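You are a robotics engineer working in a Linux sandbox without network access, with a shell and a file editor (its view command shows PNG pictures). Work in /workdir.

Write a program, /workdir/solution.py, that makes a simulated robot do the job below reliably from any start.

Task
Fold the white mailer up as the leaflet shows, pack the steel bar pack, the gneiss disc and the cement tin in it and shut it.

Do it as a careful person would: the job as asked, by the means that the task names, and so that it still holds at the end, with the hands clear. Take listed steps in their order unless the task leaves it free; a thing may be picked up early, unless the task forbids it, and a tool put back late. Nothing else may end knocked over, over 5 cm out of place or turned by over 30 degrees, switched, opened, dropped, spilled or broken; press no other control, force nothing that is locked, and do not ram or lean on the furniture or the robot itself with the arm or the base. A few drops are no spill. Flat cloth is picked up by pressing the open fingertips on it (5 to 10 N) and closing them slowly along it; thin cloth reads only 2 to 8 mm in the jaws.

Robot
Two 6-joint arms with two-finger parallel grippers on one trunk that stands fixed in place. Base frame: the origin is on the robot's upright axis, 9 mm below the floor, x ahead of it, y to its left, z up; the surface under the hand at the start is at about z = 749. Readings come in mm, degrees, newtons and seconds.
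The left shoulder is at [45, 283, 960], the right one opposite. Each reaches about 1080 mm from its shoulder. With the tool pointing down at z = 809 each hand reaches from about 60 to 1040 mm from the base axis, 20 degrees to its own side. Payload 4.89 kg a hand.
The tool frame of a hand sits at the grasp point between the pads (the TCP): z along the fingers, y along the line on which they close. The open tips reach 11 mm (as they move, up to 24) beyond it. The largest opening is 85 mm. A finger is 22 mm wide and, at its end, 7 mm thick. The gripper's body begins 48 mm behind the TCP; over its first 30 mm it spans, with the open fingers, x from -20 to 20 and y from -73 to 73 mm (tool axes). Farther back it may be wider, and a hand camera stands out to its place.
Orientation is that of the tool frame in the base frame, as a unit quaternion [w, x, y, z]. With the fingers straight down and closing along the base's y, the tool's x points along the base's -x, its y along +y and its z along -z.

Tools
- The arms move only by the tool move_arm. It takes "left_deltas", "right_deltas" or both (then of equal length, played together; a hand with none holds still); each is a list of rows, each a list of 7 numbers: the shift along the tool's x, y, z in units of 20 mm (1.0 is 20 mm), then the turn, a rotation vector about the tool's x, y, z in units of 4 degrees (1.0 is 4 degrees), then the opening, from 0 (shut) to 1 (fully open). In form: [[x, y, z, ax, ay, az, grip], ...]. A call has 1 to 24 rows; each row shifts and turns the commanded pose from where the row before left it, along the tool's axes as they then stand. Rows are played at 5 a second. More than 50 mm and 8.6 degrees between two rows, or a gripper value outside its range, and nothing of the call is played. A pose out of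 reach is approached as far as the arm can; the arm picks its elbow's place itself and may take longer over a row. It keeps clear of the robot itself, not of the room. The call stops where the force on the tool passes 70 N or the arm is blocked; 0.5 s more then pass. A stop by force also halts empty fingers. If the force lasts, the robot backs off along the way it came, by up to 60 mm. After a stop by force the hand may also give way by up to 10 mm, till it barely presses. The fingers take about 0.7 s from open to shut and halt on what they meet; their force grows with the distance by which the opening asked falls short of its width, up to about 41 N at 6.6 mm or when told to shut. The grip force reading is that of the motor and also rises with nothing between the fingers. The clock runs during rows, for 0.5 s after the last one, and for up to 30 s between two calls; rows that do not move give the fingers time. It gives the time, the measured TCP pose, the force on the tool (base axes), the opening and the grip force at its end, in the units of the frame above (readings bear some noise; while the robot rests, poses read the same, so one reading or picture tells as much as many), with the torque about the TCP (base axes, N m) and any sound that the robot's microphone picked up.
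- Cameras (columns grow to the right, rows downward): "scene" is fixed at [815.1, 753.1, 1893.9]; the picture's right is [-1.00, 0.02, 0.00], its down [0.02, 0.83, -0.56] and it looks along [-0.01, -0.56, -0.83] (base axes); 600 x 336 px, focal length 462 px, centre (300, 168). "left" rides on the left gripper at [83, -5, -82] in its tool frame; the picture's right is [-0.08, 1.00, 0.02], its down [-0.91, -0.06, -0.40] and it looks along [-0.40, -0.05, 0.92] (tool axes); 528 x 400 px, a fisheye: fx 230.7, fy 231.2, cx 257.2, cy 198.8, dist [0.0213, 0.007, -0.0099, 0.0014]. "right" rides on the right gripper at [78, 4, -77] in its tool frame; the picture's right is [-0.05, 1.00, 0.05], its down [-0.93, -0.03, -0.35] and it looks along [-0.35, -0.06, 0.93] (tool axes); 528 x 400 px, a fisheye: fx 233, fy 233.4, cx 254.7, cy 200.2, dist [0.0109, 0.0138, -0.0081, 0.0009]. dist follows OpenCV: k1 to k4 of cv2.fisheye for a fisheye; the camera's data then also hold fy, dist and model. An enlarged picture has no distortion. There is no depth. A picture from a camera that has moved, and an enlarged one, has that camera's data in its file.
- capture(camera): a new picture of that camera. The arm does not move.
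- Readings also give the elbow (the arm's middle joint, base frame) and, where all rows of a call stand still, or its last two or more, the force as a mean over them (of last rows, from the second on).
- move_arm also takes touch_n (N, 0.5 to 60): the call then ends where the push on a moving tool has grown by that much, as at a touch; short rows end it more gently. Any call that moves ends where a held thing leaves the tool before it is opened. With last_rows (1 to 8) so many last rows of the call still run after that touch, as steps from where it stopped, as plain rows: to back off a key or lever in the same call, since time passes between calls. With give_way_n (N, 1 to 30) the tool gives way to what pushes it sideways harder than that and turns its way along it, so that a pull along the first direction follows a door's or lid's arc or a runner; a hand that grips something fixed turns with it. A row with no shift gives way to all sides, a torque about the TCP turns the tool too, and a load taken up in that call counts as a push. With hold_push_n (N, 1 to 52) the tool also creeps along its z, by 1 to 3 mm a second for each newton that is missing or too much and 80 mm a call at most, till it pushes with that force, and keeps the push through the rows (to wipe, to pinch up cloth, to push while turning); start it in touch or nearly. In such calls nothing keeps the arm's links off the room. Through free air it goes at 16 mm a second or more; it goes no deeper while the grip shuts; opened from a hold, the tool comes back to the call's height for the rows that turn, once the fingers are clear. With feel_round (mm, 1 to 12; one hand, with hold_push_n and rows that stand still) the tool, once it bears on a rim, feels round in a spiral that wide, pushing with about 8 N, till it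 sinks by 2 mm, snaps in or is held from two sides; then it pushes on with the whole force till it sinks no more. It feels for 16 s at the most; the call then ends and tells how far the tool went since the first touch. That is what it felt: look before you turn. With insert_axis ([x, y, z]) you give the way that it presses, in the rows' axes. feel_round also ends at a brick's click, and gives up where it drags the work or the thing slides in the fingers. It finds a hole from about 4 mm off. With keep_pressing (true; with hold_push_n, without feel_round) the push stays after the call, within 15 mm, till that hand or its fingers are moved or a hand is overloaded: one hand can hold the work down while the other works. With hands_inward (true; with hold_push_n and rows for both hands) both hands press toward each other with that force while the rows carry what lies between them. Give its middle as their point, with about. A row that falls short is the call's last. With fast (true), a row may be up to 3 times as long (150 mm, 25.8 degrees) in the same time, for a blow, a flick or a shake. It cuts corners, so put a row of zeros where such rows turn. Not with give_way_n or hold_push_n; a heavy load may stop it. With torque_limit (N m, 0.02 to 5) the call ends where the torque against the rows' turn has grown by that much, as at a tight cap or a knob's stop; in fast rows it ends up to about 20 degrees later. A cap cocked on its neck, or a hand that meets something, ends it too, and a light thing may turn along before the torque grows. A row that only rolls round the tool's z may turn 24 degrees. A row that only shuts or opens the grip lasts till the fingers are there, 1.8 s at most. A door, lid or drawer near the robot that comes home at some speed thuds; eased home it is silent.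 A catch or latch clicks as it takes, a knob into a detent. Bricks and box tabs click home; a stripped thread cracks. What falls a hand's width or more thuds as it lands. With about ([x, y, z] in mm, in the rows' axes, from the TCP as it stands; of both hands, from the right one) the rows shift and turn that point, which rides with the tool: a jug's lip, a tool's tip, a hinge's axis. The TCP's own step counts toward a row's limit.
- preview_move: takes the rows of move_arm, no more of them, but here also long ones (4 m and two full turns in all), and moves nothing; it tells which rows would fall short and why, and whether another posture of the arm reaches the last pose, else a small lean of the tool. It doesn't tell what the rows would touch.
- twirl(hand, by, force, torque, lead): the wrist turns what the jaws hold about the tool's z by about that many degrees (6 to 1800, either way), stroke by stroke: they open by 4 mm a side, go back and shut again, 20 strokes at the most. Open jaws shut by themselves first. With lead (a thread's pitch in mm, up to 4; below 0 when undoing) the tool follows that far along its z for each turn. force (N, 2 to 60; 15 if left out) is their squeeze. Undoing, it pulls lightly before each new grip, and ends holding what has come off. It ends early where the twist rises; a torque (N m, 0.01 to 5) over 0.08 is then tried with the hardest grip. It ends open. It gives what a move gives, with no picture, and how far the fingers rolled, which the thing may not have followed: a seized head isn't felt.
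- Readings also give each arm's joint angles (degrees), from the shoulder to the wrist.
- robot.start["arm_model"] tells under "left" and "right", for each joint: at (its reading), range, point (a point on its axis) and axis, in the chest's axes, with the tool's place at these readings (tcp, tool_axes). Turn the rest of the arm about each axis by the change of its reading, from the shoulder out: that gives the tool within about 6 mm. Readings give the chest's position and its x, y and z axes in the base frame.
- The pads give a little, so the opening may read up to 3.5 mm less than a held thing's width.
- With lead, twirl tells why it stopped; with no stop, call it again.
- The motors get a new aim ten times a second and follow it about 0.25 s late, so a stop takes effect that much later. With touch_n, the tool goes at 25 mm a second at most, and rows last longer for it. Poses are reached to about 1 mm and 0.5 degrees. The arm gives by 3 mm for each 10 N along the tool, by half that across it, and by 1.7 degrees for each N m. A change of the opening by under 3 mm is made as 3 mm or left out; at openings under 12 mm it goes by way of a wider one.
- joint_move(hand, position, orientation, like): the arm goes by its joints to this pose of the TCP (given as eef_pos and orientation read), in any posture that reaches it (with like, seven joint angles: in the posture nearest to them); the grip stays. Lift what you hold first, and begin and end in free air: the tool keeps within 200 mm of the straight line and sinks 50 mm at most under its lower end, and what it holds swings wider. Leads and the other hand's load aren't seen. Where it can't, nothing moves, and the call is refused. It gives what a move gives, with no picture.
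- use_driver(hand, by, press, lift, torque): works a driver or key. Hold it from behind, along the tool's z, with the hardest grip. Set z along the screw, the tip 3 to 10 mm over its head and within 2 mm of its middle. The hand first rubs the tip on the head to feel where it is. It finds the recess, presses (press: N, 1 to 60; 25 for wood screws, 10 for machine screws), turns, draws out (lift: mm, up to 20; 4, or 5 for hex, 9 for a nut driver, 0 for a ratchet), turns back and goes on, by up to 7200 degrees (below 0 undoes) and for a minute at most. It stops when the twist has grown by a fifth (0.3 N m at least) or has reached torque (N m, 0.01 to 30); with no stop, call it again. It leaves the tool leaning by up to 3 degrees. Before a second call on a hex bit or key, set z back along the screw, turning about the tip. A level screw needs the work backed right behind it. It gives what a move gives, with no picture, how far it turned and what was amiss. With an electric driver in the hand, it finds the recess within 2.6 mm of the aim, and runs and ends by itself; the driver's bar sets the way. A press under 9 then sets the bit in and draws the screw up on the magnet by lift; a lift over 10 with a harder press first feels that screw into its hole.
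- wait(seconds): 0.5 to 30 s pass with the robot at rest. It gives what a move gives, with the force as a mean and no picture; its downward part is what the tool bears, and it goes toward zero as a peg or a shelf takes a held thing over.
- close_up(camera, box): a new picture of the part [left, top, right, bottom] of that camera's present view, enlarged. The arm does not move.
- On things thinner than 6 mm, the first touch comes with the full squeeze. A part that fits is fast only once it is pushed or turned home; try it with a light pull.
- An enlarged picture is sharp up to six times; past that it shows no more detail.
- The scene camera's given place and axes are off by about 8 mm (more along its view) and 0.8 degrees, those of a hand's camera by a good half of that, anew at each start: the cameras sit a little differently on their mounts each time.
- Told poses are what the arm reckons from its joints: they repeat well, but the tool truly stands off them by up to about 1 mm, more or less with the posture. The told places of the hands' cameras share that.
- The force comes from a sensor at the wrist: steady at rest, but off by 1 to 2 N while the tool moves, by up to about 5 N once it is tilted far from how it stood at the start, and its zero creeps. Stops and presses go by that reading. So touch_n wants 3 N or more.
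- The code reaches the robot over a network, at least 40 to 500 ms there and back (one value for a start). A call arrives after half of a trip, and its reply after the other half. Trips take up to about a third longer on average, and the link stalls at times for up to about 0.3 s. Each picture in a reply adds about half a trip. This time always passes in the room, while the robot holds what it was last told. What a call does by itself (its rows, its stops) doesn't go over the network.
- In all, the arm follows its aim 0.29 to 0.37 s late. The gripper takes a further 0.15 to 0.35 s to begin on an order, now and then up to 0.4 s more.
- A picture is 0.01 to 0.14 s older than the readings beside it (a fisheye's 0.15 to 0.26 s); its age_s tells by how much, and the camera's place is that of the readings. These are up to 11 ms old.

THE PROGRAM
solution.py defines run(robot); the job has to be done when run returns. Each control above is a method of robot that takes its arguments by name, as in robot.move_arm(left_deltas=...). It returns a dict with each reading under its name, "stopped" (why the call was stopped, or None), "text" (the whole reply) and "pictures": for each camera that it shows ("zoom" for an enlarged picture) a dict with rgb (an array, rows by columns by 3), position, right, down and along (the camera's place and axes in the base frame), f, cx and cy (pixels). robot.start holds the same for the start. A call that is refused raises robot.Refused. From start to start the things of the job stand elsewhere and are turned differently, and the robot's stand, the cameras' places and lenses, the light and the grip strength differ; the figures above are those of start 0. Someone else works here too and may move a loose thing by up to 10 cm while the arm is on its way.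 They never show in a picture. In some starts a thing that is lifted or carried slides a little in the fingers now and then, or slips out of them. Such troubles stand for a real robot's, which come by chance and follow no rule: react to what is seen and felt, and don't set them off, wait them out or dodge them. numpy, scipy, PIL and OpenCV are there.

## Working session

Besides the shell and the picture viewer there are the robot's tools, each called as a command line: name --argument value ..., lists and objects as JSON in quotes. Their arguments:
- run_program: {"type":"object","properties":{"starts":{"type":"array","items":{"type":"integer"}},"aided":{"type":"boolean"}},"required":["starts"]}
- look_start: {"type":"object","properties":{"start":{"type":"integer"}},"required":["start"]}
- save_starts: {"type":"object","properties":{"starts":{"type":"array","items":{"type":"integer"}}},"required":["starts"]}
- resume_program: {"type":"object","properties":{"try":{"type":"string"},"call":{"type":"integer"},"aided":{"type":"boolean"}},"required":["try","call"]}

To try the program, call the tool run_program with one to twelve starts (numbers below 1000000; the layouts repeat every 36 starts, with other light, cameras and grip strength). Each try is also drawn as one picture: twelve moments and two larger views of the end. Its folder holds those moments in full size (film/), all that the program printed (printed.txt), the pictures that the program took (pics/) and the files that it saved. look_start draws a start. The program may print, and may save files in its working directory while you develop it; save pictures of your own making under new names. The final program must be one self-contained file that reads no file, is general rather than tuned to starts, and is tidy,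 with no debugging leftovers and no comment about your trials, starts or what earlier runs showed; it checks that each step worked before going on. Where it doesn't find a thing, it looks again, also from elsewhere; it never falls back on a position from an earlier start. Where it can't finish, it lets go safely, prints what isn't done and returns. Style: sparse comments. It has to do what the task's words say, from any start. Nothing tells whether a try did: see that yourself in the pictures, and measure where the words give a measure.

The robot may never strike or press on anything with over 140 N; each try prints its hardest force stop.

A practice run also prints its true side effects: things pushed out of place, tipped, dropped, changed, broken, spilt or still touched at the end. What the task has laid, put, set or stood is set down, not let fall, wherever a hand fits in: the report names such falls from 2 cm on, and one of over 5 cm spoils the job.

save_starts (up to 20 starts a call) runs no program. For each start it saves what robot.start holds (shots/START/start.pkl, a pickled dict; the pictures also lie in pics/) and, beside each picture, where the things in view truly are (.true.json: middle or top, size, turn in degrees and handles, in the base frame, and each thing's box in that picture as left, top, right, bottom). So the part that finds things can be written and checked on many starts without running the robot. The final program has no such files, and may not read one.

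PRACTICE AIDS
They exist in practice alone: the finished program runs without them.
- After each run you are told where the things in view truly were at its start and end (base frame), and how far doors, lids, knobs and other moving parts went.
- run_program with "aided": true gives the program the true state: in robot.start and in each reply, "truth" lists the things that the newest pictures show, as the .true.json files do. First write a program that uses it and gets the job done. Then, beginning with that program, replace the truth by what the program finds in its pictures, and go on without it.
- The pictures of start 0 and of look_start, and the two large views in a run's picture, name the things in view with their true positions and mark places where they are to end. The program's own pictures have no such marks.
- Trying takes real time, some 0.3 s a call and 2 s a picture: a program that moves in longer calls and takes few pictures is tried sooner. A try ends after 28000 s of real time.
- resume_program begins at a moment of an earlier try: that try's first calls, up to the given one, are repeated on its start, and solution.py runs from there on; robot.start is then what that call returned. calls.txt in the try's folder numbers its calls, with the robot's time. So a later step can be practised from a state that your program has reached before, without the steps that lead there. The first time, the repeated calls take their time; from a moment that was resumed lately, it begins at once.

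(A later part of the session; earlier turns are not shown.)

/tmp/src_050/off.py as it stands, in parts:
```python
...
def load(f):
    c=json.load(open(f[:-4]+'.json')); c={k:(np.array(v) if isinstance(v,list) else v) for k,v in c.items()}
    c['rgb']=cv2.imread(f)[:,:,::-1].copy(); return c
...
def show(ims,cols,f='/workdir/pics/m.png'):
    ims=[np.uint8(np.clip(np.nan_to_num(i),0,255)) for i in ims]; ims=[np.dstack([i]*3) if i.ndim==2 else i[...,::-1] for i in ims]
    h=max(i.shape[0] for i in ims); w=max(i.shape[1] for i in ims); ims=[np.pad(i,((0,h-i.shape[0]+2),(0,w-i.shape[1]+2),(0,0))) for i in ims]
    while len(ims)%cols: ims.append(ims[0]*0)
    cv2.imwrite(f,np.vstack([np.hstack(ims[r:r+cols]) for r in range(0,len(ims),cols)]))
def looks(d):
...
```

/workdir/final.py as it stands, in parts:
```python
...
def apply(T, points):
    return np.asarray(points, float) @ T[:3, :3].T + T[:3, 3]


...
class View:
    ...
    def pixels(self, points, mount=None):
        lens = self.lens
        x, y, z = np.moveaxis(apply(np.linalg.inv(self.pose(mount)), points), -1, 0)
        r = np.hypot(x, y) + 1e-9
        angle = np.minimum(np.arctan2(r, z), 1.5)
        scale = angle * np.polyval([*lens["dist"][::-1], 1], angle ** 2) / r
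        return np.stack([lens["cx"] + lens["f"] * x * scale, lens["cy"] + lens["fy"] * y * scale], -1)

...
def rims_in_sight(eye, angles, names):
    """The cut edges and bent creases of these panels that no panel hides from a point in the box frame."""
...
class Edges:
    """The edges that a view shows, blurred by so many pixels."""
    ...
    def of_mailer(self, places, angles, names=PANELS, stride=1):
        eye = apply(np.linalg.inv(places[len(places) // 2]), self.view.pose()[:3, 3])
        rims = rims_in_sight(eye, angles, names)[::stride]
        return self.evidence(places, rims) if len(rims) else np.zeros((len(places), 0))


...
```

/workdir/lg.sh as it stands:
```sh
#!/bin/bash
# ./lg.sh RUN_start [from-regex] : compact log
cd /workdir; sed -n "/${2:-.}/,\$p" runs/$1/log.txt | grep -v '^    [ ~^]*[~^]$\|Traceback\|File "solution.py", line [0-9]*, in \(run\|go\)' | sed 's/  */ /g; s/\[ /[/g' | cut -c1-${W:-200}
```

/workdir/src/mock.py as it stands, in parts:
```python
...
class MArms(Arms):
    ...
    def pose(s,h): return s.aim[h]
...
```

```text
truly, at the start (base frame, mm): white mailer middle [732.0, 55.0, 745.0], turned -135.0 degrees; steel bar pack middle [632.0, -251.0, 753.0], turned 119.0 degrees; white mailer inside top [734.0, 52.0, 747.0], turned -135.0 degrees; gneiss disc middle [1001.0, 307.0, 753.0], turned 127.0 degrees; cement tin middle [437.0, -140.0, 753.0], turned -178.0 degrees; white mailer left front ear middle [756.0, 210.0, 745.0], turned to -0.0 degrees (shut 90.0, open 0.0); white mailer right inner wall middle [588.0, -91.0, 745.0], turned to 0.0 degrees (shut 90.0, open 0.0); white mailer front wall middle [666.0, 120.0, 745.0], turned to 0.0 degrees (shut 90.0, open 0.0); white mailer right wall top middle [612.0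, -66.0, 745.0], turned to 0.0 degrees (shut 90.0, open 0.0); white mailer left wall top middle [851.0, 176.0, 745.0], turned to 0.0 degrees (shut 90.0, open 0.0); white mailer left outer wall middle [826.0, 151.0, 745.0], turned to 0.0 degrees (shut 90.0, open 0.0); white mailer left inner wall middle [875.0, 200.0, 745.0], turned to 0.0 degrees (shut 90.0, open 0.0); white mailer right back ear middle [708.0, -100.0, 745.0], turned to 0.0 degrees (shut 90.0, open 0.0); white mailer right outer wall middle [637.0, -41.0, 745.0], turned to 0.0 degrees (shut 90.0, open 0.0); white mailer right lid wing middle [783.0, -157.0, 745.0], turned to 0.0 degrees (shut 90.0, open 0.0); white mailer right front ear middle [577.0, 28.0, 745.0], turned to -0.0 degrees (shut 90.0, open 0.0)
truly, at the end (base frame, mm): white mailer left wall top middle [720.0, 192.0, 809.0], turned to 85.4 degrees (shut 90.0, open 0.0); white mailer right wall top middle [613.0, 22.0, 808.0], turned to 87.7 degrees (shut 90.0, open 0.0); white mailer right outer wall middle [611.0, 19.0, 777.0], turned to 89.6 degrees (shut 90.0, open 0.0); white mailer left outer wall middle [722.0, 194.0, 777.0], turned to 89.6 degrees (shut 90.0, open 0.0); white mailer left inner wall middle [718.0, 188.0, 778.0], turned to 93.9 degrees (shut 90.0, open 0.0); white mailer left lid wing middle [715.0, 184.0, 783.0], turned to 92.8 degrees (shut 90.0, open 0.0); white mailer right inner wall middle [615.0, 25.0, 778.0], turned to 91.6 degrees (shut 90.0, open 0.0); white mailer right lid wing middle [618.0, 31.0, 783.0], turned to 94.9 degrees (shut 90.0, open 0.0); white mailer lid middle [667.0, 107.0, 806.0], turned to 91.1 degrees (shut 90.0, open 0.0); white mailer front wall middle [614.0, 140.0, 777.0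], turned to 89.2 degrees (shut 90.0, open 0.0); white mailer tuck flap middle [616.0, 138.0, 776.0], turned to 88.5 degrees (shut 90.0, open 0.0); white mailer back wall middle [718.0, 74.0, 777.0], turned to 91.1 degrees (shut 90.0, open 0.0)
truly, parts that move: white mailer left front ear turns from 90 (shut) to 0 (open) degrees: -0 at the start, -21.8 to 159.5 on the way, 89.5 at the end; white mailer right inner wall turns from 90 (shut) to 0 (open) degrees: 0 at the start, 0 to 120 on the way, 91.6 at the end; white mailer front wall turns from 90 (shut) to 0 (open) degrees: 0 at the start, -4.3 to 144.3 on the way, 89.2 at the end; white mailer right wall top turns from 90 (shut) to 0 (open) degrees: 0 at the start, 0 to 99.4 on the way, 87.7 at the end; white mailer left wall top turns from 90 (shut) to 0 (open) degrees: 0 at the start, 0 to 97.6 on the way, 85.4 at the end; white mailer left outer wall turns from 90 (shut) to 0 (open) degrees: 0 at the start, 0 to 90.4 on the way, 89.6 at the end; white mailer left inner wall turns from 90 (shut) to 0 (open) degrees: 0 at the start, 0 to 119.6 on the way, 93.9 at the end; white mailer right back ear turns from 90 (shut) to 0 (open) degrees: 0 at the start, -17.7 to 157.1 on the way, 89.5 at the end
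done

start 96: the program ran to its end; ended at 915 s after 436 calls; force stops 0; side effects: none; picture: runs/052_start96/film.png
truly, at the start (base frame, mm): white mailer middle [718.0, 94.0, 749.0], turned -144.0 degrees; steel bar pack middle [509.0, -109.0, 756.0], turned -107.0 degrees; white mailer inside top [720.0, 91.0, 751.0], turned -144.0 degrees; gneiss disc middle [977.0, 297.0, 757.0], turned -134.0 degrees; cement tin middle [355.0, -119.0, 757.0], turned -8.0 degrees; white mailer right inner wall middle [553.0, -26.0, 749.0], turned to 0.0 degrees (shut 90.0, open 0.0); white mailer right wall top middle [581.0, -5.0, 749.0], turned to 0.0 degrees (shut 90.0, open 0.0); white mailer left front ear middle [767.0, 244.0, 749.0], turned to -0.0 degrees (shut 90.0, open 0.0); white mailer right back ear middle [669.0, -55.0, 749.0], turned to 0.0 degrees (shut 90.0, open 0.0); white mailer right outer wall middle [609.0, 15.0, 749.0], turned to 0.0 degrees (shut 90.0, open 0.0); white mailer front wall middle [663.0, 169.0, 749.0], turned to 0.0 degrees (shut 90.0, open 0.0); white mailer right lid wing middle [734.0, -123.0, 749.0], turned to 0.0 degrees (shut 90.0, open 0.0); white mailer right front ear middle [561.0, 94.0, 749.0], turned to -0.0 degrees (shut 90.0, open 0.0); white mailer left outer wall middle [827.0, 174.0, 749.0], turned to 0.0 degrees (shut 90.0, open 0.0); white mailer left wall top middle [855.0, 194.0, 749.0], turned to 0.0 degrees (shut 90.0, open 0.0); white mailer left inner wall middle [883.0, 214.0, 749.0], turned to 0.0 degrees (shut 90.0, open 0.0)
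truly, at the end (base frame, mm): white mailer left wall top middle [734.0, 157.0, 813.0], turned to 88.0 degrees (shut 90.0, open 0.0); white mailer right wall top middle [625.0, -12.0, 813.0], turned to 84.0 degrees (shut 90.0, open 0.0); white mailer left outer wall middle [736.0, 159.0, 781.0], turned to 89.6 degrees (shut 90.0, open 0.0); white mailer right outer wall middle [624.0, -15.0, 781.0], turned to 89.6 degrees (shut 90.0, open 0.0); white mailer left inner wall middle [732.0, 153.0, 782.0], turned to 91.4 degrees (shut 90.0, open 0.0); white mailer left lid wing middle [729.0, 148.0, 787.0], turned to 94.2 degrees (shut 90.0, open 0.0); white mailer right inner wall middle [628.0, -9.0, 782.0], turned to 95.3 degrees (shut 90.0, open 0.0); white mailer right lid wing middle [631.0, -4.0, 787.0], turned to 94.7 degrees (shut 90.0, open 0.0); white mailer lid middle [680.0, 72.0, 810.0], turned to 91.0 degrees (shut 90.0, open 0.0); white mailer front wall middle [627.0, 106.0, 781.0], turned to 89.2 degrees (shut 90.0, open 0.0); white mailer tuck flap middle [630.0, 104.0, 780.0], turned to 88.6 degrees (shut 90.0, open 0.0); white mailer back wall middle [731.0, 39.0, 781.0], turned to 91.2 degrees (shut 90.0, open 0.0)
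truly, parts that move: white mailer right inner wall turns from 90 (shut) to 0 (open) degrees: 0 at the start, 0 to 108.9 on the way, 95.3 at the end; white mailer right wall top turns from 90 (shut) to 0 (open) degrees: 0 at the start, 0 to 99.6 on the way, 84 at the end; white mailer left front ear turns from 90 (shut) to 0 (open) degrees: -0 at the start, -21.7 to 162.6 on the way, 89.5 at the end; white mailer right back ear turns from 90 (shut) to 0 (open) degrees: 0 at the start, -13.3 to 149.9 on the way, 89.5 at the end; white mailer right outer wall turns from 90 (shut) to 0 (open) degrees: 0 at the start, 0 to 90.5 on the way, 89.6 at the end; white mailer front wall turns from 90 (shut) to 0 (open) degrees: 0 at the start, -4 to 144.2 on the way, 89.2 at the end; white mailer right lid wing turns from 90 (shut) to 0 (open) degrees: 0 at the start, 0 to 160.8 on the way, 94.7 at the end; white mailer right front ear turns from 90 (shut) to 0 (open) degrees: -0 at the start, -21.7 to 162.5 on the way, 89.6 at the end
done

start 97: the program ran to its end; ended at 817 s after 416 calls; force stops 0; side effects: none; picture: runs/052_start97/film.png
truly, at the start (base frame, mm): white mailer middle [732.0, 237.0, 740.0], turned -144.0 degrees; steel bar pack middle [898.0, 469.0, 747.0], turned -4.0 degrees; white mailer inside top [734.0, 234.0, 741.0], turned -144.0 degrees; gneiss disc middle [597.0, -31.0, 748.0], turned 119.0 degrees; cement tin middle [760.0, -76.0, 747.0], turned -159.0 degrees; white mailer right front ear middle [575.0, 235.0, 740.0], turned to -0.0 degrees (shut 90.0, open 0.0); white mailer front wall middle [677.0, 312.0, 740.0], turned to 0.0 degrees (shut 90.0, open 0.0); white mailer right inner wall middle [567.0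, 116.0, 740.0], turned to 0.0 degrees (shut 90.0, open 0.0); white mailer right outer wall middle [623.0, 157.0, 740.0], turned to 0.0 degrees (shut 90.0, open 0.0); white mailer right back ear middle [683.0, 88.0, 740.0], turned to 0.0 degrees (shut 90.0, open 0.0); white mailer right lid wing middle [749.0, 19.0, 740.0], turned to 0.0 degrees (shut 90.0, open 0.0); white mailer right wall top middle [595.0, 136.0, 740.0], turned to 0.0 degrees (shut 90.0, open 0.0); white mailer left front ear middle [780.0, 386.0, 740.0], turned to -0.0 degrees (shut 90.0, open 0.0); white mailer back wall middle [787.0, 162.0, 740.0], turned to -0.0 degrees (shut 90.0, open 0.0); white mailer left outer wall middle [840.0, 317.0, 740.0], turned to 0.0 degrees (shut 90.0, open 0.0); white mailer lid middle [841.0, 89.0, 740.0], turned to -0.0 degrees (shut 90.0, open 0.0)
truly, at the end (base frame, mm): white mailer left wall top middle [676.0, 268.0, 803.0], turned to 86.7 degrees (shut 90.0, open 0.0); white mailer right wall top middle [596.0, 84.0, 803.0], turned to 88.7 degrees (shut 90.0, open 0.0); white mailer left outer wall middle [677.0, 271.0, 772.0], turned to 89.6 degrees (shut 90.0, open 0.0); white mailer right outer wall middle [594.0, 81.0, 772.0], turned to 89.6 degrees (shut 90.0, open 0.0); white mailer left inner wall middle [674.0, 265.0, 772.0], turned to 92.7 degrees (shut 90.0, open 0.0); white mailer left lid wing middle [672.0, 259.0, 777.0], turned to 94.7 degrees (shut 90.0, open 0.0); white mailer right inner wall middle [597.0, 88.0, 772.0], turned to 90.6 degrees (shut 90.0, open 0.0); white mailer right lid wing middle [600.0, 94.0, 777.0], turned to 94.8 degrees (shut 90.0, open 0.0); white mailer lid middle [636.0, 176.0, 801.0], turned to 91.0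 degrees (shut 90.0, open 0.0); white mailer front wall middle [579.0, 201.0, 771.0], turned to 89.2 degrees (shut 90.0, open 0.0); white mailer back wall middle [692.0, 152.0, 772.0], turned to 91.2 degrees (shut 90.0, open 0.0)
truly, parts that move: white mailer right front ear turns from 90 (shut) to 0 (open) degrees: -0 at the start, -16.3 to 157 on the way, 89.6 at the end; white mailer front wall turns from 90 (shut) to 0 (open) degrees: 0 at the start, -4.3 to 142.3 on the way, 89.2 at the end; white mailer right inner wall turns from 90 (shut) to 0 (open) degrees: 0 at the start, 0 to 120 on the way, 90.6 at the end; white mailer right outer wall turns from 90 (shut) to 0 (open) degrees: 0 at the start, 0 to 90.4 on the way, 89.6 at the end; white mailer right back ear turns from 90 (shut) to 0 (open) degrees: 0 at the start, -18 to 158.2 on the way, 89.5 at the end; white mailer right lid wing turns from 90 (shut) to 0 (open) degrees: 0 at the start, 0 to 162 on the way, 94.8 at the end; white mailer right wall top turns from 90 (shut) to 0 (open) degrees: 0 at the start, 0 to 99.4 on the way, 88.7 at the end; white mailer left front ear turns from 90 (shut) to 0 (open) degrees: -0 at the start, -16.3 to 160.6 on the way, 89.5 at the end
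done

start 98: the program ran to its end; ended at 836 s after 377 calls; force stops 0; side effects: none; picture: runs/052_start98/film.png
truly, at the start (base frame, mm): white mailer middle [698.0, 99.0, 734.0], turned -125.0 degrees; steel bar pack middle [661.0, -134.0, 741.0], turned 179.0 degrees; white mailer inside top [702.0, 97.0, 735.0], turned -125.0 degrees; gneiss disc middle [514.0, -195.0, 742.0], turned 36.0 degrees; cement tin middle [889.0, 481.0, 741.0], turned -11.0 degrees; white mailer left front ear middle [695.0, 256.0, 734.0], turned to -0.0 degrees (shut 90.0, open 0.0); white mailer right inner wall middle [583.0, -69.0, 734.0], turned to 0.0 degrees (shut 90.0, open 0.0); white mailer front wall middle [622.0, 152.0, 734.0], turned to 0.0 degrees (shut 90.0, open 0.0); white mailer right back ear middle [702.0, -58.0, 734.0], turned to 0.0 degrees (shut 90.0, open 0.0); white mailer right wall top middle [602.0, -41.0, 734.0], turned to 0.0 degrees (shut 90.0, open 0.0); white mailer right lid wing middle [786.0, -101.0, 734.0], turned to 0.0 degrees (shut 90.0, open 0.0); white mailer right outer wall middle [622.0, -12.0, 734.0], turned to 0.0 degrees (shut 90.0, open 0.0); white mailer left outer wall middle [775.0, 210.0, 734.0], turned to 0.0 degrees (shut 90.0, open 0.0); white mailer left wall top middle [795.0, 239.0, 734.0], turned to 0.0 degrees (shut 90.0, open 0.0); white mailer right front ear middle [551.0, 46.0, 734.0], turned to -0.0 degrees (shut 90.0, open 0.0); white mailer left inner wall middle [814.0, 267.0, 734.0], turned to 0.0 degrees (shut 90.0, open 0.0)
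truly, at the end (base frame, mm): white mailer right wall top middle [577.0, 60.0, 797.0], turned to 82.7 degrees (shut 90.0, open 0.0); white mailer left wall top middle [668.0, 238.0, 797.0], turned to 84.0 degrees (shut 90.0, open 0.0); white mailer right outer wall middle [576.0, 57.0, 766.0], turned to 89.6 degrees (shut 90.0, open 0.0); white mailer left outer wall middle [670.0, 241.0, 766.0], turned to 89.6 degrees (shut 90.0, open 0.0); white mailer right inner wall middle [579.0, 63.0, 767.0], turned to 96.6 degrees (shut 90.0, open 0.0); white mailer left inner wall middle [666.0, 235.0, 767.0], turned to 95.3 degrees (shut 90.0, open 0.0); white mailer right lid wing middle [582.0, 69.0, 771.0], turned to 95.4 degrees (shut 90.0, open 0.0); white mailer left lid wing middle [663.0, 229.0, 771.0], turned to 95.8 degrees (shut 90.0, open 0.0); white mailer lid middle [623.0, 149.0, 794.0], turned to 91.0 degrees (shut 90.0, open 0.0); white mailer front wall middle [567.0, 177.0, 765.0], turned to 89.2 degrees (shut 90.0, open 0.0); white mailer tuck flap middle [570.0, 176.0, 764.0], turned to 88.6 degrees (shut 90.0, open 0.0); white mailer back wall middle [677.0, 122.0, 765.0], turned to 91.2 degrees (shut 90.0, open 0.0)
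truly, parts that move: white mailer left front ear turns from 90 (shut) to 0 (open) degrees: -0 at the start, -17.2 to 162.4 on the way, 89.5 at the end; white mailer right inner wall turns from 90 (shut) to 0 (open) degrees: 0 at the start, 0 to 119.5 on the way, 96.6 at the end; white mailer front wall turns from 90 (shut) to 0 (open) degrees: 0 at the start, -4.3 to 142.6 on the way, 89.2 at the end; white mailer right back ear turns from 90 (shut) to 0 (open) degrees: 0 at the start, -16.7 to 152.9 on the way, 89.5 at the end; white mailer right wall top turns from 90 (shut) to 0 (open) degrees: 0 at the start, 0 to 99.2 on the way, 82.7 at the end; white mailer right lid wing turns from 90 (shut) to 0 (open) degrees: 0 at the start, 0 to 161.7 on the way, 95.4 at the end; white mailer right outer wall turns from 90 (shut) to 0 (open) degrees: 0 at the start, 0 to 90.4 on the way, 89.6 at the end; white mailer left outer wall turns from 90 (shut) to 0 (open) degrees: 0 at the start, 0 to 90.5 on the way, 89.6 at the end
done

start 100: the program ran to its end; ended at 449 s after 208 calls; force stops 0; side effects: none; picture: runs/052_start100/film.png
truly, at the start (base frame, mm): white mailer middle [575.0, 359.0, 746.0], turned -77.0 degrees; steel bar pack middle [441.0, 152.0, 753.0], turned -17.0 degrees; white mailer inside top [579.0, 360.0, 748.0], turned -77.0 degrees; gneiss disc middle [688.0, 728.0, 754.0], turned -51.0 degrees; cement tin middle [524.0, 82.0, 754.0], turned -164.0 degrees; white mailer right front ear middle [513.0, 215.0, 746.0], turned to -0.0 degrees (shut 90.0, open 0.0); white mailer right inner wall middle [619.0, 160.0, 746.0], turned to 0.0 degrees (shut 90.0, open 0.0); white mailer right wall top middle [612.0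, 193.0, 746.0], turned to 0.0 degrees (shut 90.0, open 0.0); white mailer right outer wall middle [604.0, 227.0, 746.0], turned to 0.0 degrees (shut 90.0, open 0.0); white mailer left front ear middle [458.0, 464.0, 746.0], turned to -0.0 degrees (shut 90.0, open 0.0); white mailer front wall middle [484.0, 339.0, 746.0], turned to 0.0 degrees (shut 90.0, open 0.0); white mailer left inner wall middle [531.0, 558.0, 746.0], turned to 0.0 degrees (shut 90.0, open 0.0); white mailer left wall top middle [538.0, 525.0, 746.0], turned to 0.0 degrees (shut 90.0, open 0.0); white mailer right back ear middle [692.0, 255.0, 746.0], turned to 0.0 degrees (shut 90.0, open 0.0); white mailer left outer wall middle [546.0, 491.0, 746.0], turned to 0.0 degrees (shut 90.0, open 0.0); white mailer left back ear middle [637.0, 503.0, 746.0], turned to 0.0 degrees (shut 90.0, open 0.0)
truly, at the end (base frame, mm): white mailer middle [449.0, 135.0, 746.0], turned -95.0 degrees; steel bar pack middle [861.0, 97.0, 753.0], turned 7.0 degrees; white mailer inside top [453.0, 135.0, 748.0], turned -95.0 degrees; gneiss disc middle [688.0, 728.0, 754.0], turned -51.0 degrees; cement tin middle [827.0, -20.0, 754.0], turned -164.0 degrees; white mailer left lid wing middle [559.0, 241.0, 864.0], turned to 0.0 degrees (shut 90.0, open 0.0); white mailer right lid wing middle [538.0, 11.0, 864.0], turned to 0.0 degrees (shut 90.0, open 0.0); white mailer left front ear middle [416.0, 238.0, 782.0], turned to 91.4 degrees (shut 90.0, open 0.0); white mailer right front ear middle [397.0, 42.0, 782.0], turned to 95.0 degrees (shut 90.0, open 0.0); white mailer left inner wall middle [468.0, 339.0, 746.0], turned to -0.0 degrees (shut 90.0, open 0.0); white mailer right inner wall middle [430.0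, -68.0, 746.0], turned to -0.0 degrees (shut 90.0, open 0.0); white mailer left wall top middle [465.0, 304.0, 746.0], turned to 0.1 degrees (shut 90.0, open 0.0); white mailer right wall top middle [433.0, -34.0, 746.0], turned to 0.1 degrees (shut 90.0, open 0.0); white mailer left back ear middle [503.0, 230.0, 783.0], turned to 91.0 degrees (shut 90.0, open 0.0); white mailer right back ear middle [484.0, 33.0, 783.0], turned to 93.5 degrees (shut 90.0, open 0.0); white mailer left outer wall middle [462.0, 270.0, 746.0], turned to 0.0 degrees (shut 90.0, open 0.0)
truly, parts that move: white mailer right front ear turns from 90 (shut) to 0 (open) degrees: -0 at the start, -17.6 to 159.5 on the way, 95 at the end; white mailer right inner wall turns from 90 (shut) to 0 (open) degrees: 0 at the start, 0 to 0 on the way, -0 at the end; white mailer right wall top turns from 90 (shut) to 0 (open) degrees: 0 at the start, 0 to 0.1 on the way, 0.1 at the end; white mailer right outer wall turns from 90 (shut) to 0 (open) degrees: 0 at the start, 0 to 0.5 on the way, 0 at the end; white mailer left front ear turns from 90 (shut) to 0 (open) degrees: -0 at the start, -17.6 to 160.7 on the way, 91.4 at the end; white mailer front wall turns from 90 (shut) to 0 (open) degrees: 0 at the start, -3.9 to 142.7 on the way, 75.3 at the end; white mailer left inner wall turns from 90 (shut) to 0 (open) degrees: 0 at the start, 0 to 0 on the way, -0 at the end; white mailer left wall top turns from 90 (shut) to 0 (open) degrees: 0 at the start, 0 to 0.1 on the way, 0.1 at the end
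FAILED folding the right ears in the card did not stay folded

start 103: the program ran to its end; ended at 805 s after 455 calls; force stops 0; side effects: none; picture: runs/052_start103/film.png
truly, at the start (base frame, mm): white mailer middle [734.0, 305.0, 736.0], turned -151.0 degrees; steel bar pack middle [543.0, 84.0, 743.0], turned 47.0 degrees; white mailer inside top [736.0, 302.0, 738.0], turned -151.0 degrees; gneiss disc middle [853.0, 596.0, 744.0], turned 170.0 degrees; cement tin middle [670.0, 69.0, 743.0], turned 137.0 degrees; white mailer right lid wing middle [724.0, 87.0, 736.0], turned to 0.0 degrees (shut 90.0, open 0.0); white mailer right back ear middle [668.0, 163.0, 736.0], turned to 0.0 degrees (shut 90.0, open 0.0); white mailer right inner wall middle [556.0, 206.0, 736.0], turned to 0.0 degrees (shut 90.0, open 0.0); white mailer right wall top middle [586.0, 223.0, 736.0], turned to 0.0 degrees (shut 90.0, open 0.0); white mailer right outer wall middle [616.0, 240.0, 736.0], turned to 0.0 degrees (shut 90.0, open 0.0); white mailer right front ear middle [578.0, 324.0, 736.0], turned to -0.0 degrees (shut 90.0, open 0.0); white mailer lid middle [824.0, 144.0, 736.0], turned to -0.0 degrees (shut 90.0, open 0.0); white mailer back wall middle [780.0, 224.0, 736.0], turned to -0.0 degrees (shut 90.0, open 0.0); white mailer front wall middle [689.0, 387.0, 736.0], turned to 0.0 degrees (shut 90.0, open 0.0); white mailer tuck flap middle [867.0, 68.0, 736.0], turned to -0.0 degrees (shut 90.0, open 0.0)
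truly, at the end (base frame, mm): white mailer middle [628.0, 177.0, 736.0], turned -110.0 degrees; white mailer right wall top middle [594.0, 83.0, 799.0], turned to 91.3 degrees (shut 90.0, open 0.0); white mailer left wall top middle [661.0, 271.0, 800.0], turned to 81.7 degrees (shut 90.0, open 0.0); white mailer right front ear middle [561.0, 94.0, 767.0], turned to 89.5 degrees (shut 90.0, open 0.0); white mailer right outer wall middle [592.0, 79.0, 768.0], turned to 89.6 degrees (shut 90.0, open 0.0); white mailer left outer wall middle [663.0, 274.0, 768.0], turned to 89.6 degrees (shut 90.0, open 0.0); white mailer right inner wall middle [595.0, 86.0, 768.0], turned to 88.0 degrees (shut 90.0, open 0.0); white mailer right lid wing middle [597.0, 92.0, 774.0], turned to 95.1 degrees (shut 90.0, open 0.0); white mailer left inner wall middle [660.0, 268.0, 769.0], turned to 97.6 degrees (shut 90.0, open 0.0); white mailer left lid wing middle [658.0, 262.0, 774.0], turned to 94.3 degrees (shut 90.0, open 0.0); white mailer lid middle [628.0, 177.0, 797.0], turned to 91.0 degrees (shut 90.0, open 0.0); white mailer front wall middle [569.0, 198.0, 768.0], turned to 89.2 degrees (shut 90.0, open 0.0); white mailer tuck flap middle [572.0, 197.0, 767.0], turned to 88.6 degrees (shut 90.0, open 0.0); white mailer back wall middle [685.0, 156.0, 768.0], turned to 91.2 degrees (shut 90.0, open 0.0)
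truly, parts that move: white mailer right lid wing turns from 90 (shut) to 0 (open) degrees: 0 at the start, 0 to 161.9 on the way, 95.1 at the end; white mailer right back ear turns from 90 (shut) to 0 (open) degrees: 0 at the start, -13.5 to 156.4 on the way, 89.6 at the end; white mailer right inner wall turns from 90 (shut) to 0 (open) degrees: 0 at the start, 0 to 99.4 on the way, 88 at the end; white mailer right wall top turns from 90 (shut) to 0 (open) degrees: 0 at the start, 0 to 99.7 on the way, 91.3 at the end; white mailer right outer wall turns from 90 (shut) to 0 (open) degrees: 0 at the start, 0 to 90.5 on the way, 89.6 at the end; white mailer right front ear turns from 90 (shut) to 0 (open) degrees: -0 at the start, -18.1 to 158.8 on the way, 89.5 at the end; white mailer lid turns from 90 (shut) to 0 (open) degrees: -0 at the start, -4.1 to 91 on the way, 91 at the end; white mailer back wall turns from 90 (shut) to 0 (open) degrees: -0 at the start, -0.8 to 141.3 on the way, 91.2 at the end
done

start 104: the program ran to its end; ended at 783 s after 390 calls; force stops 0; side effects: none; picture: runs/052_start104/film.png
truly, at the start (base frame, mm): white mailer middle [756.0, 113.0, 737.0], turned -139.0 degrees; steel bar pack middle [703.0, -116.0, 744.0], turned -88.0 degrees; white mailer inside top [759.0, 110.0, 738.0], turned -139.0 degrees; gneiss disc middle [529.0, -115.0, 745.0], turned 142.0 degrees; cement tin middle [882.0, 423.0, 744.0], turned -50.0 degrees; white mailer right lid wing middle [791.0, -103.0, 737.0], turned to 0.0 degrees (shut 90.0, open 0.0); white mailer right back ear middle [720.0, -40.0, 737.0], turned to 0.0 degrees (shut 90.0, open 0.0); white mailer front wall middle [695.0, 183.0, 737.0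], turned to 0.0 degrees (shut 90.0, open 0.0); white mailer right front ear middle [600.0, 98.0, 737.0], turned to -0.0 degrees (shut 90.0, open 0.0); white mailer right inner wall middle [602.0, -21.0, 737.0], turned to 0.0 degrees (shut 90.0, open 0.0); white mailer right wall top middle [628.0, 1.0, 737.0], turned to 0.0 degrees (shut 90.0, open 0.0); white mailer right outer wall middle [654.0, 24.0, 737.0], turned to 0.0 degrees (shut 90.0, open 0.0); white mailer left front ear middle [792.0, 265.0, 737.0], turned to -0.0 degrees (shut 90.0, open 0.0); white mailer lid middle [877.0, -27.0, 737.0], turned to -0.0 degrees (shut 90.0, open 0.0); white mailer tuck flap middle [935.0, -93.0, 737.0], turned to -0.0 degrees (shut 90.0, open 0.0); white mailer back wall middle [817.0, 42.0, 737.0], turned to -0.0 degrees (shut 90.0, open 0.0)
truly, at the end (base frame, mm): white mailer right wall top middle [641.0, 32.0, 800.0], turned to 88.4 degrees (shut 90.0, open 0.0); white mailer left wall top middle [739.0, 207.0, 800.0], turned to 84.7 degrees (shut 90.0, open 0.0); white mailer right outer wall middle [639.0, 29.0, 769.0], turned to 89.6 degrees (shut 90.0, open 0.0); white mailer left outer wall middle [741.0, 210.0, 769.0], turned to 89.6 degrees (shut 90.0, open 0.0); white mailer right inner wall middle [643.0, 36.0, 769.0], turned to 90.9 degrees (shut 90.0, open 0.0); white mailer right lid wing middle [646.0, 41.0, 774.0], turned to 94.6 degrees (shut 90.0, open 0.0); white mailer left inner wall middle [737.0, 204.0, 770.0], turned to 94.6 degrees (shut 90.0, open 0.0); white mailer left lid wing middle [735.0, 198.0, 774.0], turned to 94.3 degrees (shut 90.0, open 0.0); white mailer lid middle [690.0, 120.0, 798.0], turned to 91.0 degrees (shut 90.0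, open 0.0); white mailer front wall middle [636.0, 150.0, 768.0], turned to 89.2 degrees (shut 90.0, open 0.0); white mailer back wall middle [743.0, 90.0, 769.0], turned to 91.1 degrees (shut 90.0, open 0.0)
truly, parts that move: white mailer right lid wing turns from 90 (shut) to 0 (open) degrees: 0 at the start, 0 to 160.7 on the way, 94.6 at the end; white mailer right back ear turns from 90 (shut) to 0 (open) degrees: 0 at the start, -13.8 to 158.4 on the way, 89.6 at the end; white mailer front wall turns from 90 (shut) to 0 (open) degrees: 0 at the start, -4.2 to 142.9 on the way, 89.2 at the end; white mailer right front ear turns from 90 (shut) to 0 (open) degrees: -0 at the start, -18 to 156.9 on the way, 89.6 at the end; white mailer right inner wall turns from 90 (shut) to 0 (open) degrees: 0 at the start, 0 to 119.5 on the way, 90.9 at the end; white mailer right wall top turns from 90 (shut) to 0 (open) degrees: 0 at the start, 0 to 99.4 on the way, 88.4 at the end; white mailer right outer wall turns from 90 (shut) to 0 (open) degrees: 0 at the start, 0 to 90.4 on the way, 89.6 at the end; white mailer left front ear turns from 90 (shut) to 0 (open) degrees: -0 at the start, -18 to 161.4 on the way, 89.5 at the end
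done

start 105: the program ran to its end; ended at 840 s after 429 calls; force stops 0; side effects: none; picture: runs/052_start105/film.png
truly, at the start (base frame, mm): white mailer middle [739.0, 128.0, 737.0], turned -150.0 degrees; steel bar pack middle [961.0, 316.0, 744.0], turned 103.0 degrees; white mailer inside top [741.0, 124.0, 739.0], turned -150.0 degrees; gneiss disc middle [545.0, -269.0, 745.0], turned -69.0 degrees; cement tin middle [470.0, -115.0, 745.0], turned 134.0 degrees; white mailer front wall middle [693.0, 208.0, 737.0], turned to 0.0 degrees (shut 90.0, open 0.0); white mailer left front ear middle [803.0, 271.0, 737.0], turned to -0.0 degrees (shut 90.0, open 0.0); white mailer left outer wall middle [856.0, 196.0, 737.0], turned to 0.0 degrees (shut 90.0, open 0.0); white mailer right front ear middle [583.0, 143.0, 737.0], turned to -0.0 degrees (shut 90.0, open 0.0); white mailer left wall top middle [886.0, 213.0, 737.0], turned to 0.0 degrees (shut 90.0, open 0.0); white mailer left inner wall middle [916.0, 231.0, 737.0], turned to 0.0 degrees (shut 90.0, open 0.0); white mailer right lid wing middle [733.0, -91.0, 737.0], turned to 0.0 degrees (shut 90.0, open 0.0); white mailer right outer wall middle [623.0, 60.0, 737.0], turned to 0.0 degrees (shut 90.0, open 0.0); white mailer back wall middle [786.0, 47.0, 737.0], turned to -0.0 degrees (shut 90.0, open 0.0); white mailer left back ear middle [896.0, 113.0, 737.0], turned to 0.0 degrees (shut 90.0, open 0.0); white mailer right wall top middle [593.0, 42.0, 737.0], turned to 0.0 degrees (shut 90.0, open 0.0)
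truly, at the end (base frame, mm): white mailer right wall top middle [620.0, -31.0, 800.0], turned to 92.8 degrees (shut 90.0, open 0.0); white mailer left wall top middle [723.0, 140.0, 801.0], turned to 86.9 degrees (shut 90.0, open 0.0); white mailer right outer wall middle [618.0, -34.0, 769.0], turned to 89.6 degrees (shut 90.0, open 0.0); white mailer left outer wall middle [725.0, 143.0, 769.0], turned to 89.6 degrees (shut 90.0, open 0.0); white mailer right lid wing middle [626.0, -23.0, 775.0], turned to 95.2 degrees (shut 90.0, open 0.0); white mailer right inner wall middle [622.0, -28.0, 769.0], turned to 86.5 degrees (shut 90.0, open 0.0); white mailer left inner wall middle [721.0, 137.0, 770.0], turned to 92.4 degrees (shut 90.0, open 0.0); white mailer left lid wing middle [718.0, 132.0, 775.0], turned to 94.5 degrees (shut 90.0, open 0.0); white mailer lid middle [672.0, 54.0, 798.0], turned to 91.0 degrees (shut 90.0, open 0.0); white mailer front wall middle [618.0, 86.0, 769.0], turned to 89.2 degrees (shut 90.0, open 0.0); white mailer tuck flap middle [621.0, 85.0, 768.0], turned to 88.6 degrees (shut 90.0, open 0.0); white mailer back wall middle [724.0, 23.0, 769.0], turned to 91.2 degrees (shut 90.0, open 0.0)
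truly, parts that move: white mailer front wall turns from 90 (shut) to 0 (open) degrees: 0 at the start, -4 to 143.3 on the way, 89.2 at the end; white mailer left front ear turns from 90 (shut) to 0 (open) degrees: -0 at the start, -19.1 to 160.5 on the way, 89.5 at the end; white mailer left outer wall turns from 90 (shut) to 0 (open) degrees: 0 at the start, 0 to 90.4 on the way, 89.6 at the end; white mailer right front ear turns from 90 (shut) to 0 (open) degrees: -0 at the start, -19.1 to 164.6 on the way, 89.5 at the end; white mailer left wall top turns from 90 (shut) to 0 (open) degrees: 0 at the start, 0 to 99.4 on the way, 86.9 at the end; white mailer left inner wall turns from 90 (shut) to 0 (open) degrees: 0 at the start, 0 to 114.8 on the way, 92.4 at the end; white mailer right lid wing turns from 90 (shut) to 0 (open) degrees: 0 at the start, 0 to 161.4 on the way, 95.2 at the end; white mailer right outer wall turns from 90 (shut) to 0 (open) degrees: 0 at the start, 0 to 90.5 on the way, 89.6 at the end
done

start 80: the program ran to its end; ended at 787 s after 403 calls; force stops 0; side effects: none; picture: runs/052_start80/film.png
truly, at the start (base frame, mm): white mailer middle [685.0, 41.0, 732.0], turned -115.0 degrees; steel bar pack middle [481.0, -291.0, 740.0], turned -178.0 degrees; white mailer inside top [689.0, 39.0, 734.0], turned -115.0 degrees; gneiss disc middle [1019.0, 319.0, 739.0], turned 45.0 degrees; cement tin middle [472.0, -162.0, 740.0], turned -52.0 degrees; white mailer left front ear middle [655.0, 195.0, 732.0], turned to -0.0 degrees (shut 90.0, open 0.0); white mailer right inner wall middle [599.0, -144.0, 732.0], turned to 0.0 degrees (shut 90.0, open 0.0); white mailer right back ear middle [715.0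, -113.0, 732.0], turned to 0.0 degrees (shut 90.0, open 0.0); white mailer left wall top middle [756.0, 195.0, 732.0], turned to 0.0 degrees (shut 90.0, open 0.0); white mailer left inner wall middle [771.0, 226.0, 732.0], turned to 0.0 degrees (shut 90.0, open 0.0); white mailer right wall top middle [614.0, -113.0, 732.0], turned to 0.0 degrees (shut 90.0, open 0.0); white mailer left outer wall middle [742.0, 163.0, 732.0], turned to 0.0 degrees (shut 90.0, open 0.0); white mailer right lid wing middle [805.0, -142.0, 732.0], turned to 0.0 degrees (shut 90.0, open 0.0); white mailer front wall middle [601.0, 80.0, 732.0], turned to 0.0 degrees (shut 90.0, open 0.0); white mailer right outer wall middle [628.0, -82.0, 732.0], turned to 0.0 degrees (shut 90.0, open 0.0); white mailer right front ear middle [548.0, -36.0, 732.0], turned to -0.0 degrees (shut 90.0, open 0.0)
truly, at the end (base frame, mm): white mailer right wall top middle [641.0, -10.0, 796.0], turned to 85.9 degrees (shut 90.0, open 0.0); white mailer left wall top middle [735.0, 167.0, 796.0], turned to 86.5 degrees (shut 90.0, open 0.0); white mailer right outer wall middle [639.0, -13.0, 764.0], turned to 89.6 degrees (shut 90.0, open 0.0); white mailer left outer wall middle [736.0, 170.0, 764.0], turned to 89.6 degrees (shut 90.0, open 0.0); white mailer right inner wall middle [643.0, -7.0, 765.0], turned to 93.4 degrees (shut 90.0, open 0.0); white mailer right lid wing middle [646.0, -1.0, 770.0], turned to 95.5 degrees (shut 90.0, open 0.0); white mailer left inner wall middle [733.0, 163.0, 765.0], turned to 92.8 degrees (shut 90.0, open 0.0); white mailer left lid wing middle [730.0, 158.0, 770.0], turned to 93.8 degrees (shut 90.0, open 0.0); white mailer lid middle [688.0, 78.0, 793.0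], turned to 91.0 degrees (shut 90.0, open 0.0); white mailer front wall middle [633.0, 107.0, 764.0], turned to 89.2 degrees (shut 90.0, open 0.0); white mailer tuck flap middle [636.0, 106.0, 763.0], turned to 88.6 degrees (shut 90.0, open 0.0); white mailer back wall middle [742.0, 50.0, 764.0], turned to 91.2 degrees (shut 90.0, open 0.0)
truly, parts that move: white mailer left front ear turns from 90 (shut) to 0 (open) degrees: -0 at the start, -18.2 to 160.7 on the way, 89.5 at the end; white mailer right inner wall turns from 90 (shut) to 0 (open) degrees: 0 at the start, 0 to 120.7 on the way, 93.4 at the end; white mailer right back ear turns from 90 (shut) to 0 (open) degrees: 0 at the start, -14.7 to 158.1 on the way, 89.5 at the end; white mailer left wall top turns from 90 (shut) to 0 (open) degrees: 0 at the start, 0 to 92.2 on the way, 86.5 at the end; white mailer left inner wall turns from 90 (shut) to 0 (open) degrees: 0 at the start, 0 to 121 on the way, 92.8 at the end; white mailer right wall top turns from 90 (shut) to 0 (open) degrees: 0 at the start, 0 to 99.4 on the way, 85.9 at the end; white mailer left outer wall turns from 90 (shut) to 0 (open) degrees: 0 at the start, 0 to 90.4 on the way, 89.6 at the end; white mailer right lid wing turns from 90 (shut) to 0 (open) degrees: 0 at the start, 0 to 162.7 on the way, 95.5 at the end
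done
```

```bash
cd /workdir; cp -r src /tmp/src_052; W=170 ./lg.sh 052_start100 '-- 3' | grep -v ' ear ' | cut -c1-200 | head -50; cat ev.sh; ./ev.sh 052 | cut -c1-200 | head -70
```

```text
-- 3 raising the front wall
129 244.7 held l[-30 18 3] e3 w0 F[-2 -1 36] r[41 -29 26] e4 w0 F[-3 -10 8] box [0 4 1 0] bw=80 fw=143 lfe=-18 rfe=-18
 fits 0.77 0.77 {'front': 84, ('front ear', 1): -4, ('front ear', -1): -4, 'back': 81, 'lid': -4, 'flap': 12, ('wing', 1): 2, ('wing', -1): 1, ('back ear', 1): -1, ('back
 fits 0.77 0.77 {'front': 84, ('front ear', 1): -4, ('front ear', -1): -4, 'back': 81, 'lid': -4, 'flap': 12, ('wing', 1): 2, ('wing', -1): 1, ('back ear', 1): -1, ('back
137 255.7 inspected l[-222 -70 171] e1 w0 F[-1 -1 1] r[219 -80 170] e1 w0 F[0 0 1] box [0 0 0 0] lfe=-5 rfe=-5
== state 4 call 137
-- 4 folding the left ears in
 ~~ drift left [-0.8 1.1 -1.2] 0.10
 fits 0.77 0.77 {'front': 78, ('front ear', 1): -3, ('front ear', -1): 94, 'back': 76, 'lid': -4, 'flap': 3, ('wing', 1): 0, ('wing', -1): -1, ('back ear', 1): -2, ('back
 fits 0.77 0.77 {'front': 78, ('front ear', 1): -3, ('front ear', -1): 94, 'back': 76, 'lid': -4, 'flap': 3, ('wing', 1): 0, ('wing', -1): -1, ('back ear', 1): -2, ('back
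154 301.1 inspected l[-222 -69 171] e0 w0 F[-1 0 1] r[220 -71 171] e1 w0 F[-1 0 1] box [-1 0 0 0] lbe=91 lfe=92 rfe=-5
== state 5 call 154
-- 5 folding the right ears in
 fits 0.66 0.66 {'front': 76, ('front ear', 1): 92, ('front ear', -1): 94, 'back': 76, 'lid': -7, 'flap': 10, ('wing', 1): 1, ('wing', -1): -1, ('back ear', 1): 89, ('bac
 fits 0.68 0.68 {'front': 75, ('front ear', 1): -3, ('front ear', -1): 93, 'back': 76, 'lid': -6, 'flap': 4, ('wing', 1): -1, ('wing', -1): -3, ('back ear', 1): 89, ('bac
171 347.9 inspected l[-219 -69 171] e2 w0 F[0 -1 0] r[220 -71 171] e1 w0 F[0 0 2] box [0 0 0 0] lbe=91 lfe=91 rfe=92
!! not folded
 ~~ drift right [-0.2 0.1 -2.4] 0.40
 fits 0.67 0.67 {'front': 74, ('front ear', 1): 94, ('front ear', -1): 93, 'back': 76, 'lid': -6, 'flap': 4, ('wing', 1): -1, ('wing', -1): -3, ('back ear', 1): 94, ('bac
 fits 0.69 0.69 {'front': 74, ('front ear', 1): -3, ('front ear', -1): 93, 'back': 76, 'lid': -6, 'flap': 4, ('wing', 1): -1, ('wing', -1): -3, ('back ear', 1): 94, ('bac
188 393.2 inspected l[-218 -72 171] e1 w0 F[0 0 0] r[221 -71 172] e0 w0 F[0 0 1] box [0 0 0 0] lbe=91 lfe=91 rfe=94
!! not folded
 fits 0.68 0.68 {'front': 75, ('front ear', 1): 96, ('front ear', -1): 93, 'back': 75, 'lid': -5, 'flap': 4, ('wing', 1): 0, ('wing', -1): -1, ('back ear', 1): 96, ('back
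 fits 0.69 0.69 {'front': 74, ('front ear', 1): -3, ('front ear', -1): 93, 'back': 75, 'lid': -5, 'flap': 4, ('wing', 1): 0, ('wing', -1): -1, ('back ear', 1): 96, ('back
205 439.1 inspected l[-220 -70 170] e1 w0 F[-1 0 0] r[221 -71 170] e1 w0 F[-1 0 1] box [0 -1 0 0] lbe=91 lfe=91 rfe=95
!! not folded
 File "solution.py", line 1969, in play
 log('--',k,n); f(); j.save_state(k+1)
 File "solution.py", line 1839, in fold
 raise Failed(trouble)
<run_path>.Failed: the card did not stay folded

206 439.1 error l[-220 -70 170] e1 w0 F[-1 0 0] r[221 -71 170] e1 w0 F[-1 0 1] box [0 -1 0 0] lbe=91 lfe=91 rfe=95
#!/bin/bash
# ./ev.sh RUN : events of all starts of a run
cd /workdir; grep -n '!!\|>>' runs/$1_start*/log.txt | grep -v 'touch$\|heard' | sed 's/runs.[0-9]*_start//; s/.log.txt//; s/  */ /g; s/approached as far as the arm can//; s/; the commanded pose is now the measured one//; s/the held thing left the tool/LEFT/' | cut -c1-170
100:84:!! not folded
100:91:!! not folded
100:97:!! not folded
103:103: >> 205 left hand out of reach, : row 1 (row 1: the arm can't take that pose from this posture; short by 0.0 mm and 3.0 degrees)
103:125: >> 238 stopped in row 3 (right hand): LEFT
103:133: >> 246 right hand out of reach, : row 1 (row 1: the arm can't take that pose from this posture; short by 0.0 mm and 5.0 degrees)
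103:240: >> 443 stopped in row 2 (right hand): LEFT
104:204: >> 377 stopped in row 2 (right hand): LEFT
105:90: >> 179 left hand out of reach, : row 1 (row 1: the arm can't take that pose from this posture; short by 0.0 mm and 3.0 degrees)
105:148: >> 277 stopped in row 7 (right hand): LEFT
105:149:!! failed: a thing slipped from the fingers
105:220: >> 416 stopped in row 2 (right hand): LEFT
92:231: >> 429 stopped in row 2 (right hand): LEFT
93:215: >> 394 stopped in row 2 (right hand): LEFT
94:208: >> 380 stopped in row 2 (right hand): LEFT
95:206: >> 380 stopped in row 2 (right hand): LEFT
96:112: >> 209 stopped in row 3 (right hand): LEFT
96:156: >> 285 stopped in row 7 (left hand): LEFT
96:157:!! failed: a thing slipped from the fingers
96:228: >> 423 stopped in row 2 (right hand): LEFT
98:101: >> 183 right hand out of reach, : row 1 (row 1: the arm can't take that pose from this posture; short by 0.0 mm and 4.0 degrees)
98:201: >> 365 stopped in row 2 (right hand): LEFT
```

```bash
cd /workdir && cat src/fit_test.py; cat > /tmp/d.py <<'E'
import sys; sys.path[:0]=['/workdir/src']
from fit_test import *
L=[l for l in looks('052_start100') if l['tag']=='inspect'][3]
st=pickle.load(open('/workdir/runs/052_start100/state_5.pkl','rb')); A=st['angles']
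ims=[v.lens['rgb'] for v in L['V']]
for e in (92,-3):
    a={**A,('front ear',1):e,('back ear',1):89,'front':76}
    for v in L['V']:
        im=v.lens['rgb'].copy(); eye=apply(np.linalg.inv(L['box']),v.pose()[:3,3])
        for p in v.pixels(apply(L['box'],rims_in_sight(eye,a,[('front ear',1)])[:,0])): cv2.circle(im,tuple(np.int32(p)),1,(255,0,0),-1)
        ims.append(im); ev=Edges(v).of_mailer(L['box'][None],a,[('front ear',1)]); print(e,v.side,np.nansum(ev).round(1),np.isfinite(ev).sum())
show(ims,2)
E
python3 /tmp/d.py
```

```text
import sys,time; sys.path[:0]=['/workdir/src','/workdir']
from off import *; from final import *; import final
final.log=lambda *a:None
np.set_printoptions(precision=1,suppress=True,linewidth=220)
NM={'front wall':'front','back wall':'back','lid':'lid','tuck flap':'flap'}
for s,h in HAND.items(): NM.update({h+' '+a:(b,s) for a,b in(('front ear','front ear'),('back ear','back ear'),('outer wall','outer'),('wall top','top'),('inner wall','inner'),('lid wing','wing'))})
def tangles(l): return {**dict.fromkeys(PANELS,0),**{NM[k]:t['now'] for k,t in l['T'].items() if k in NM}}
def live(l): return [NM[k] for k in l['live'] if k in NM]
def sh(n): return n if isinstance(n,str) else ''.join(w[0] for w in n[0].split())+'%+d'%n[1]
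def overlay(v,T,A,k=2):
    im=cv2.resize(v.lens['rgb'],None,fx=k,fy=k,interpolation=cv2.INTER_CUBIC); r=rims_in_sight(apply(np.linalg.inv(T),v.pose()[:3,3]),A,PANELS)
    P=(v.pixels(apply(T,r[:,0]))+.5)*k-.5
    for p in P: cv2.circle(im,tuple(np.int32(np.round(p))),1,(255,0,0),-1)
    a=np.maximum(np.int32(P.min(0))-20,0); b=np.int32(P.max(0))+20
    return im[a[1]:b[1],a[0]:b[0]]
92 1 35.1 57
92 -1 9.1 36
-3 1 17.1 52
-3 -1 9.4 36
```

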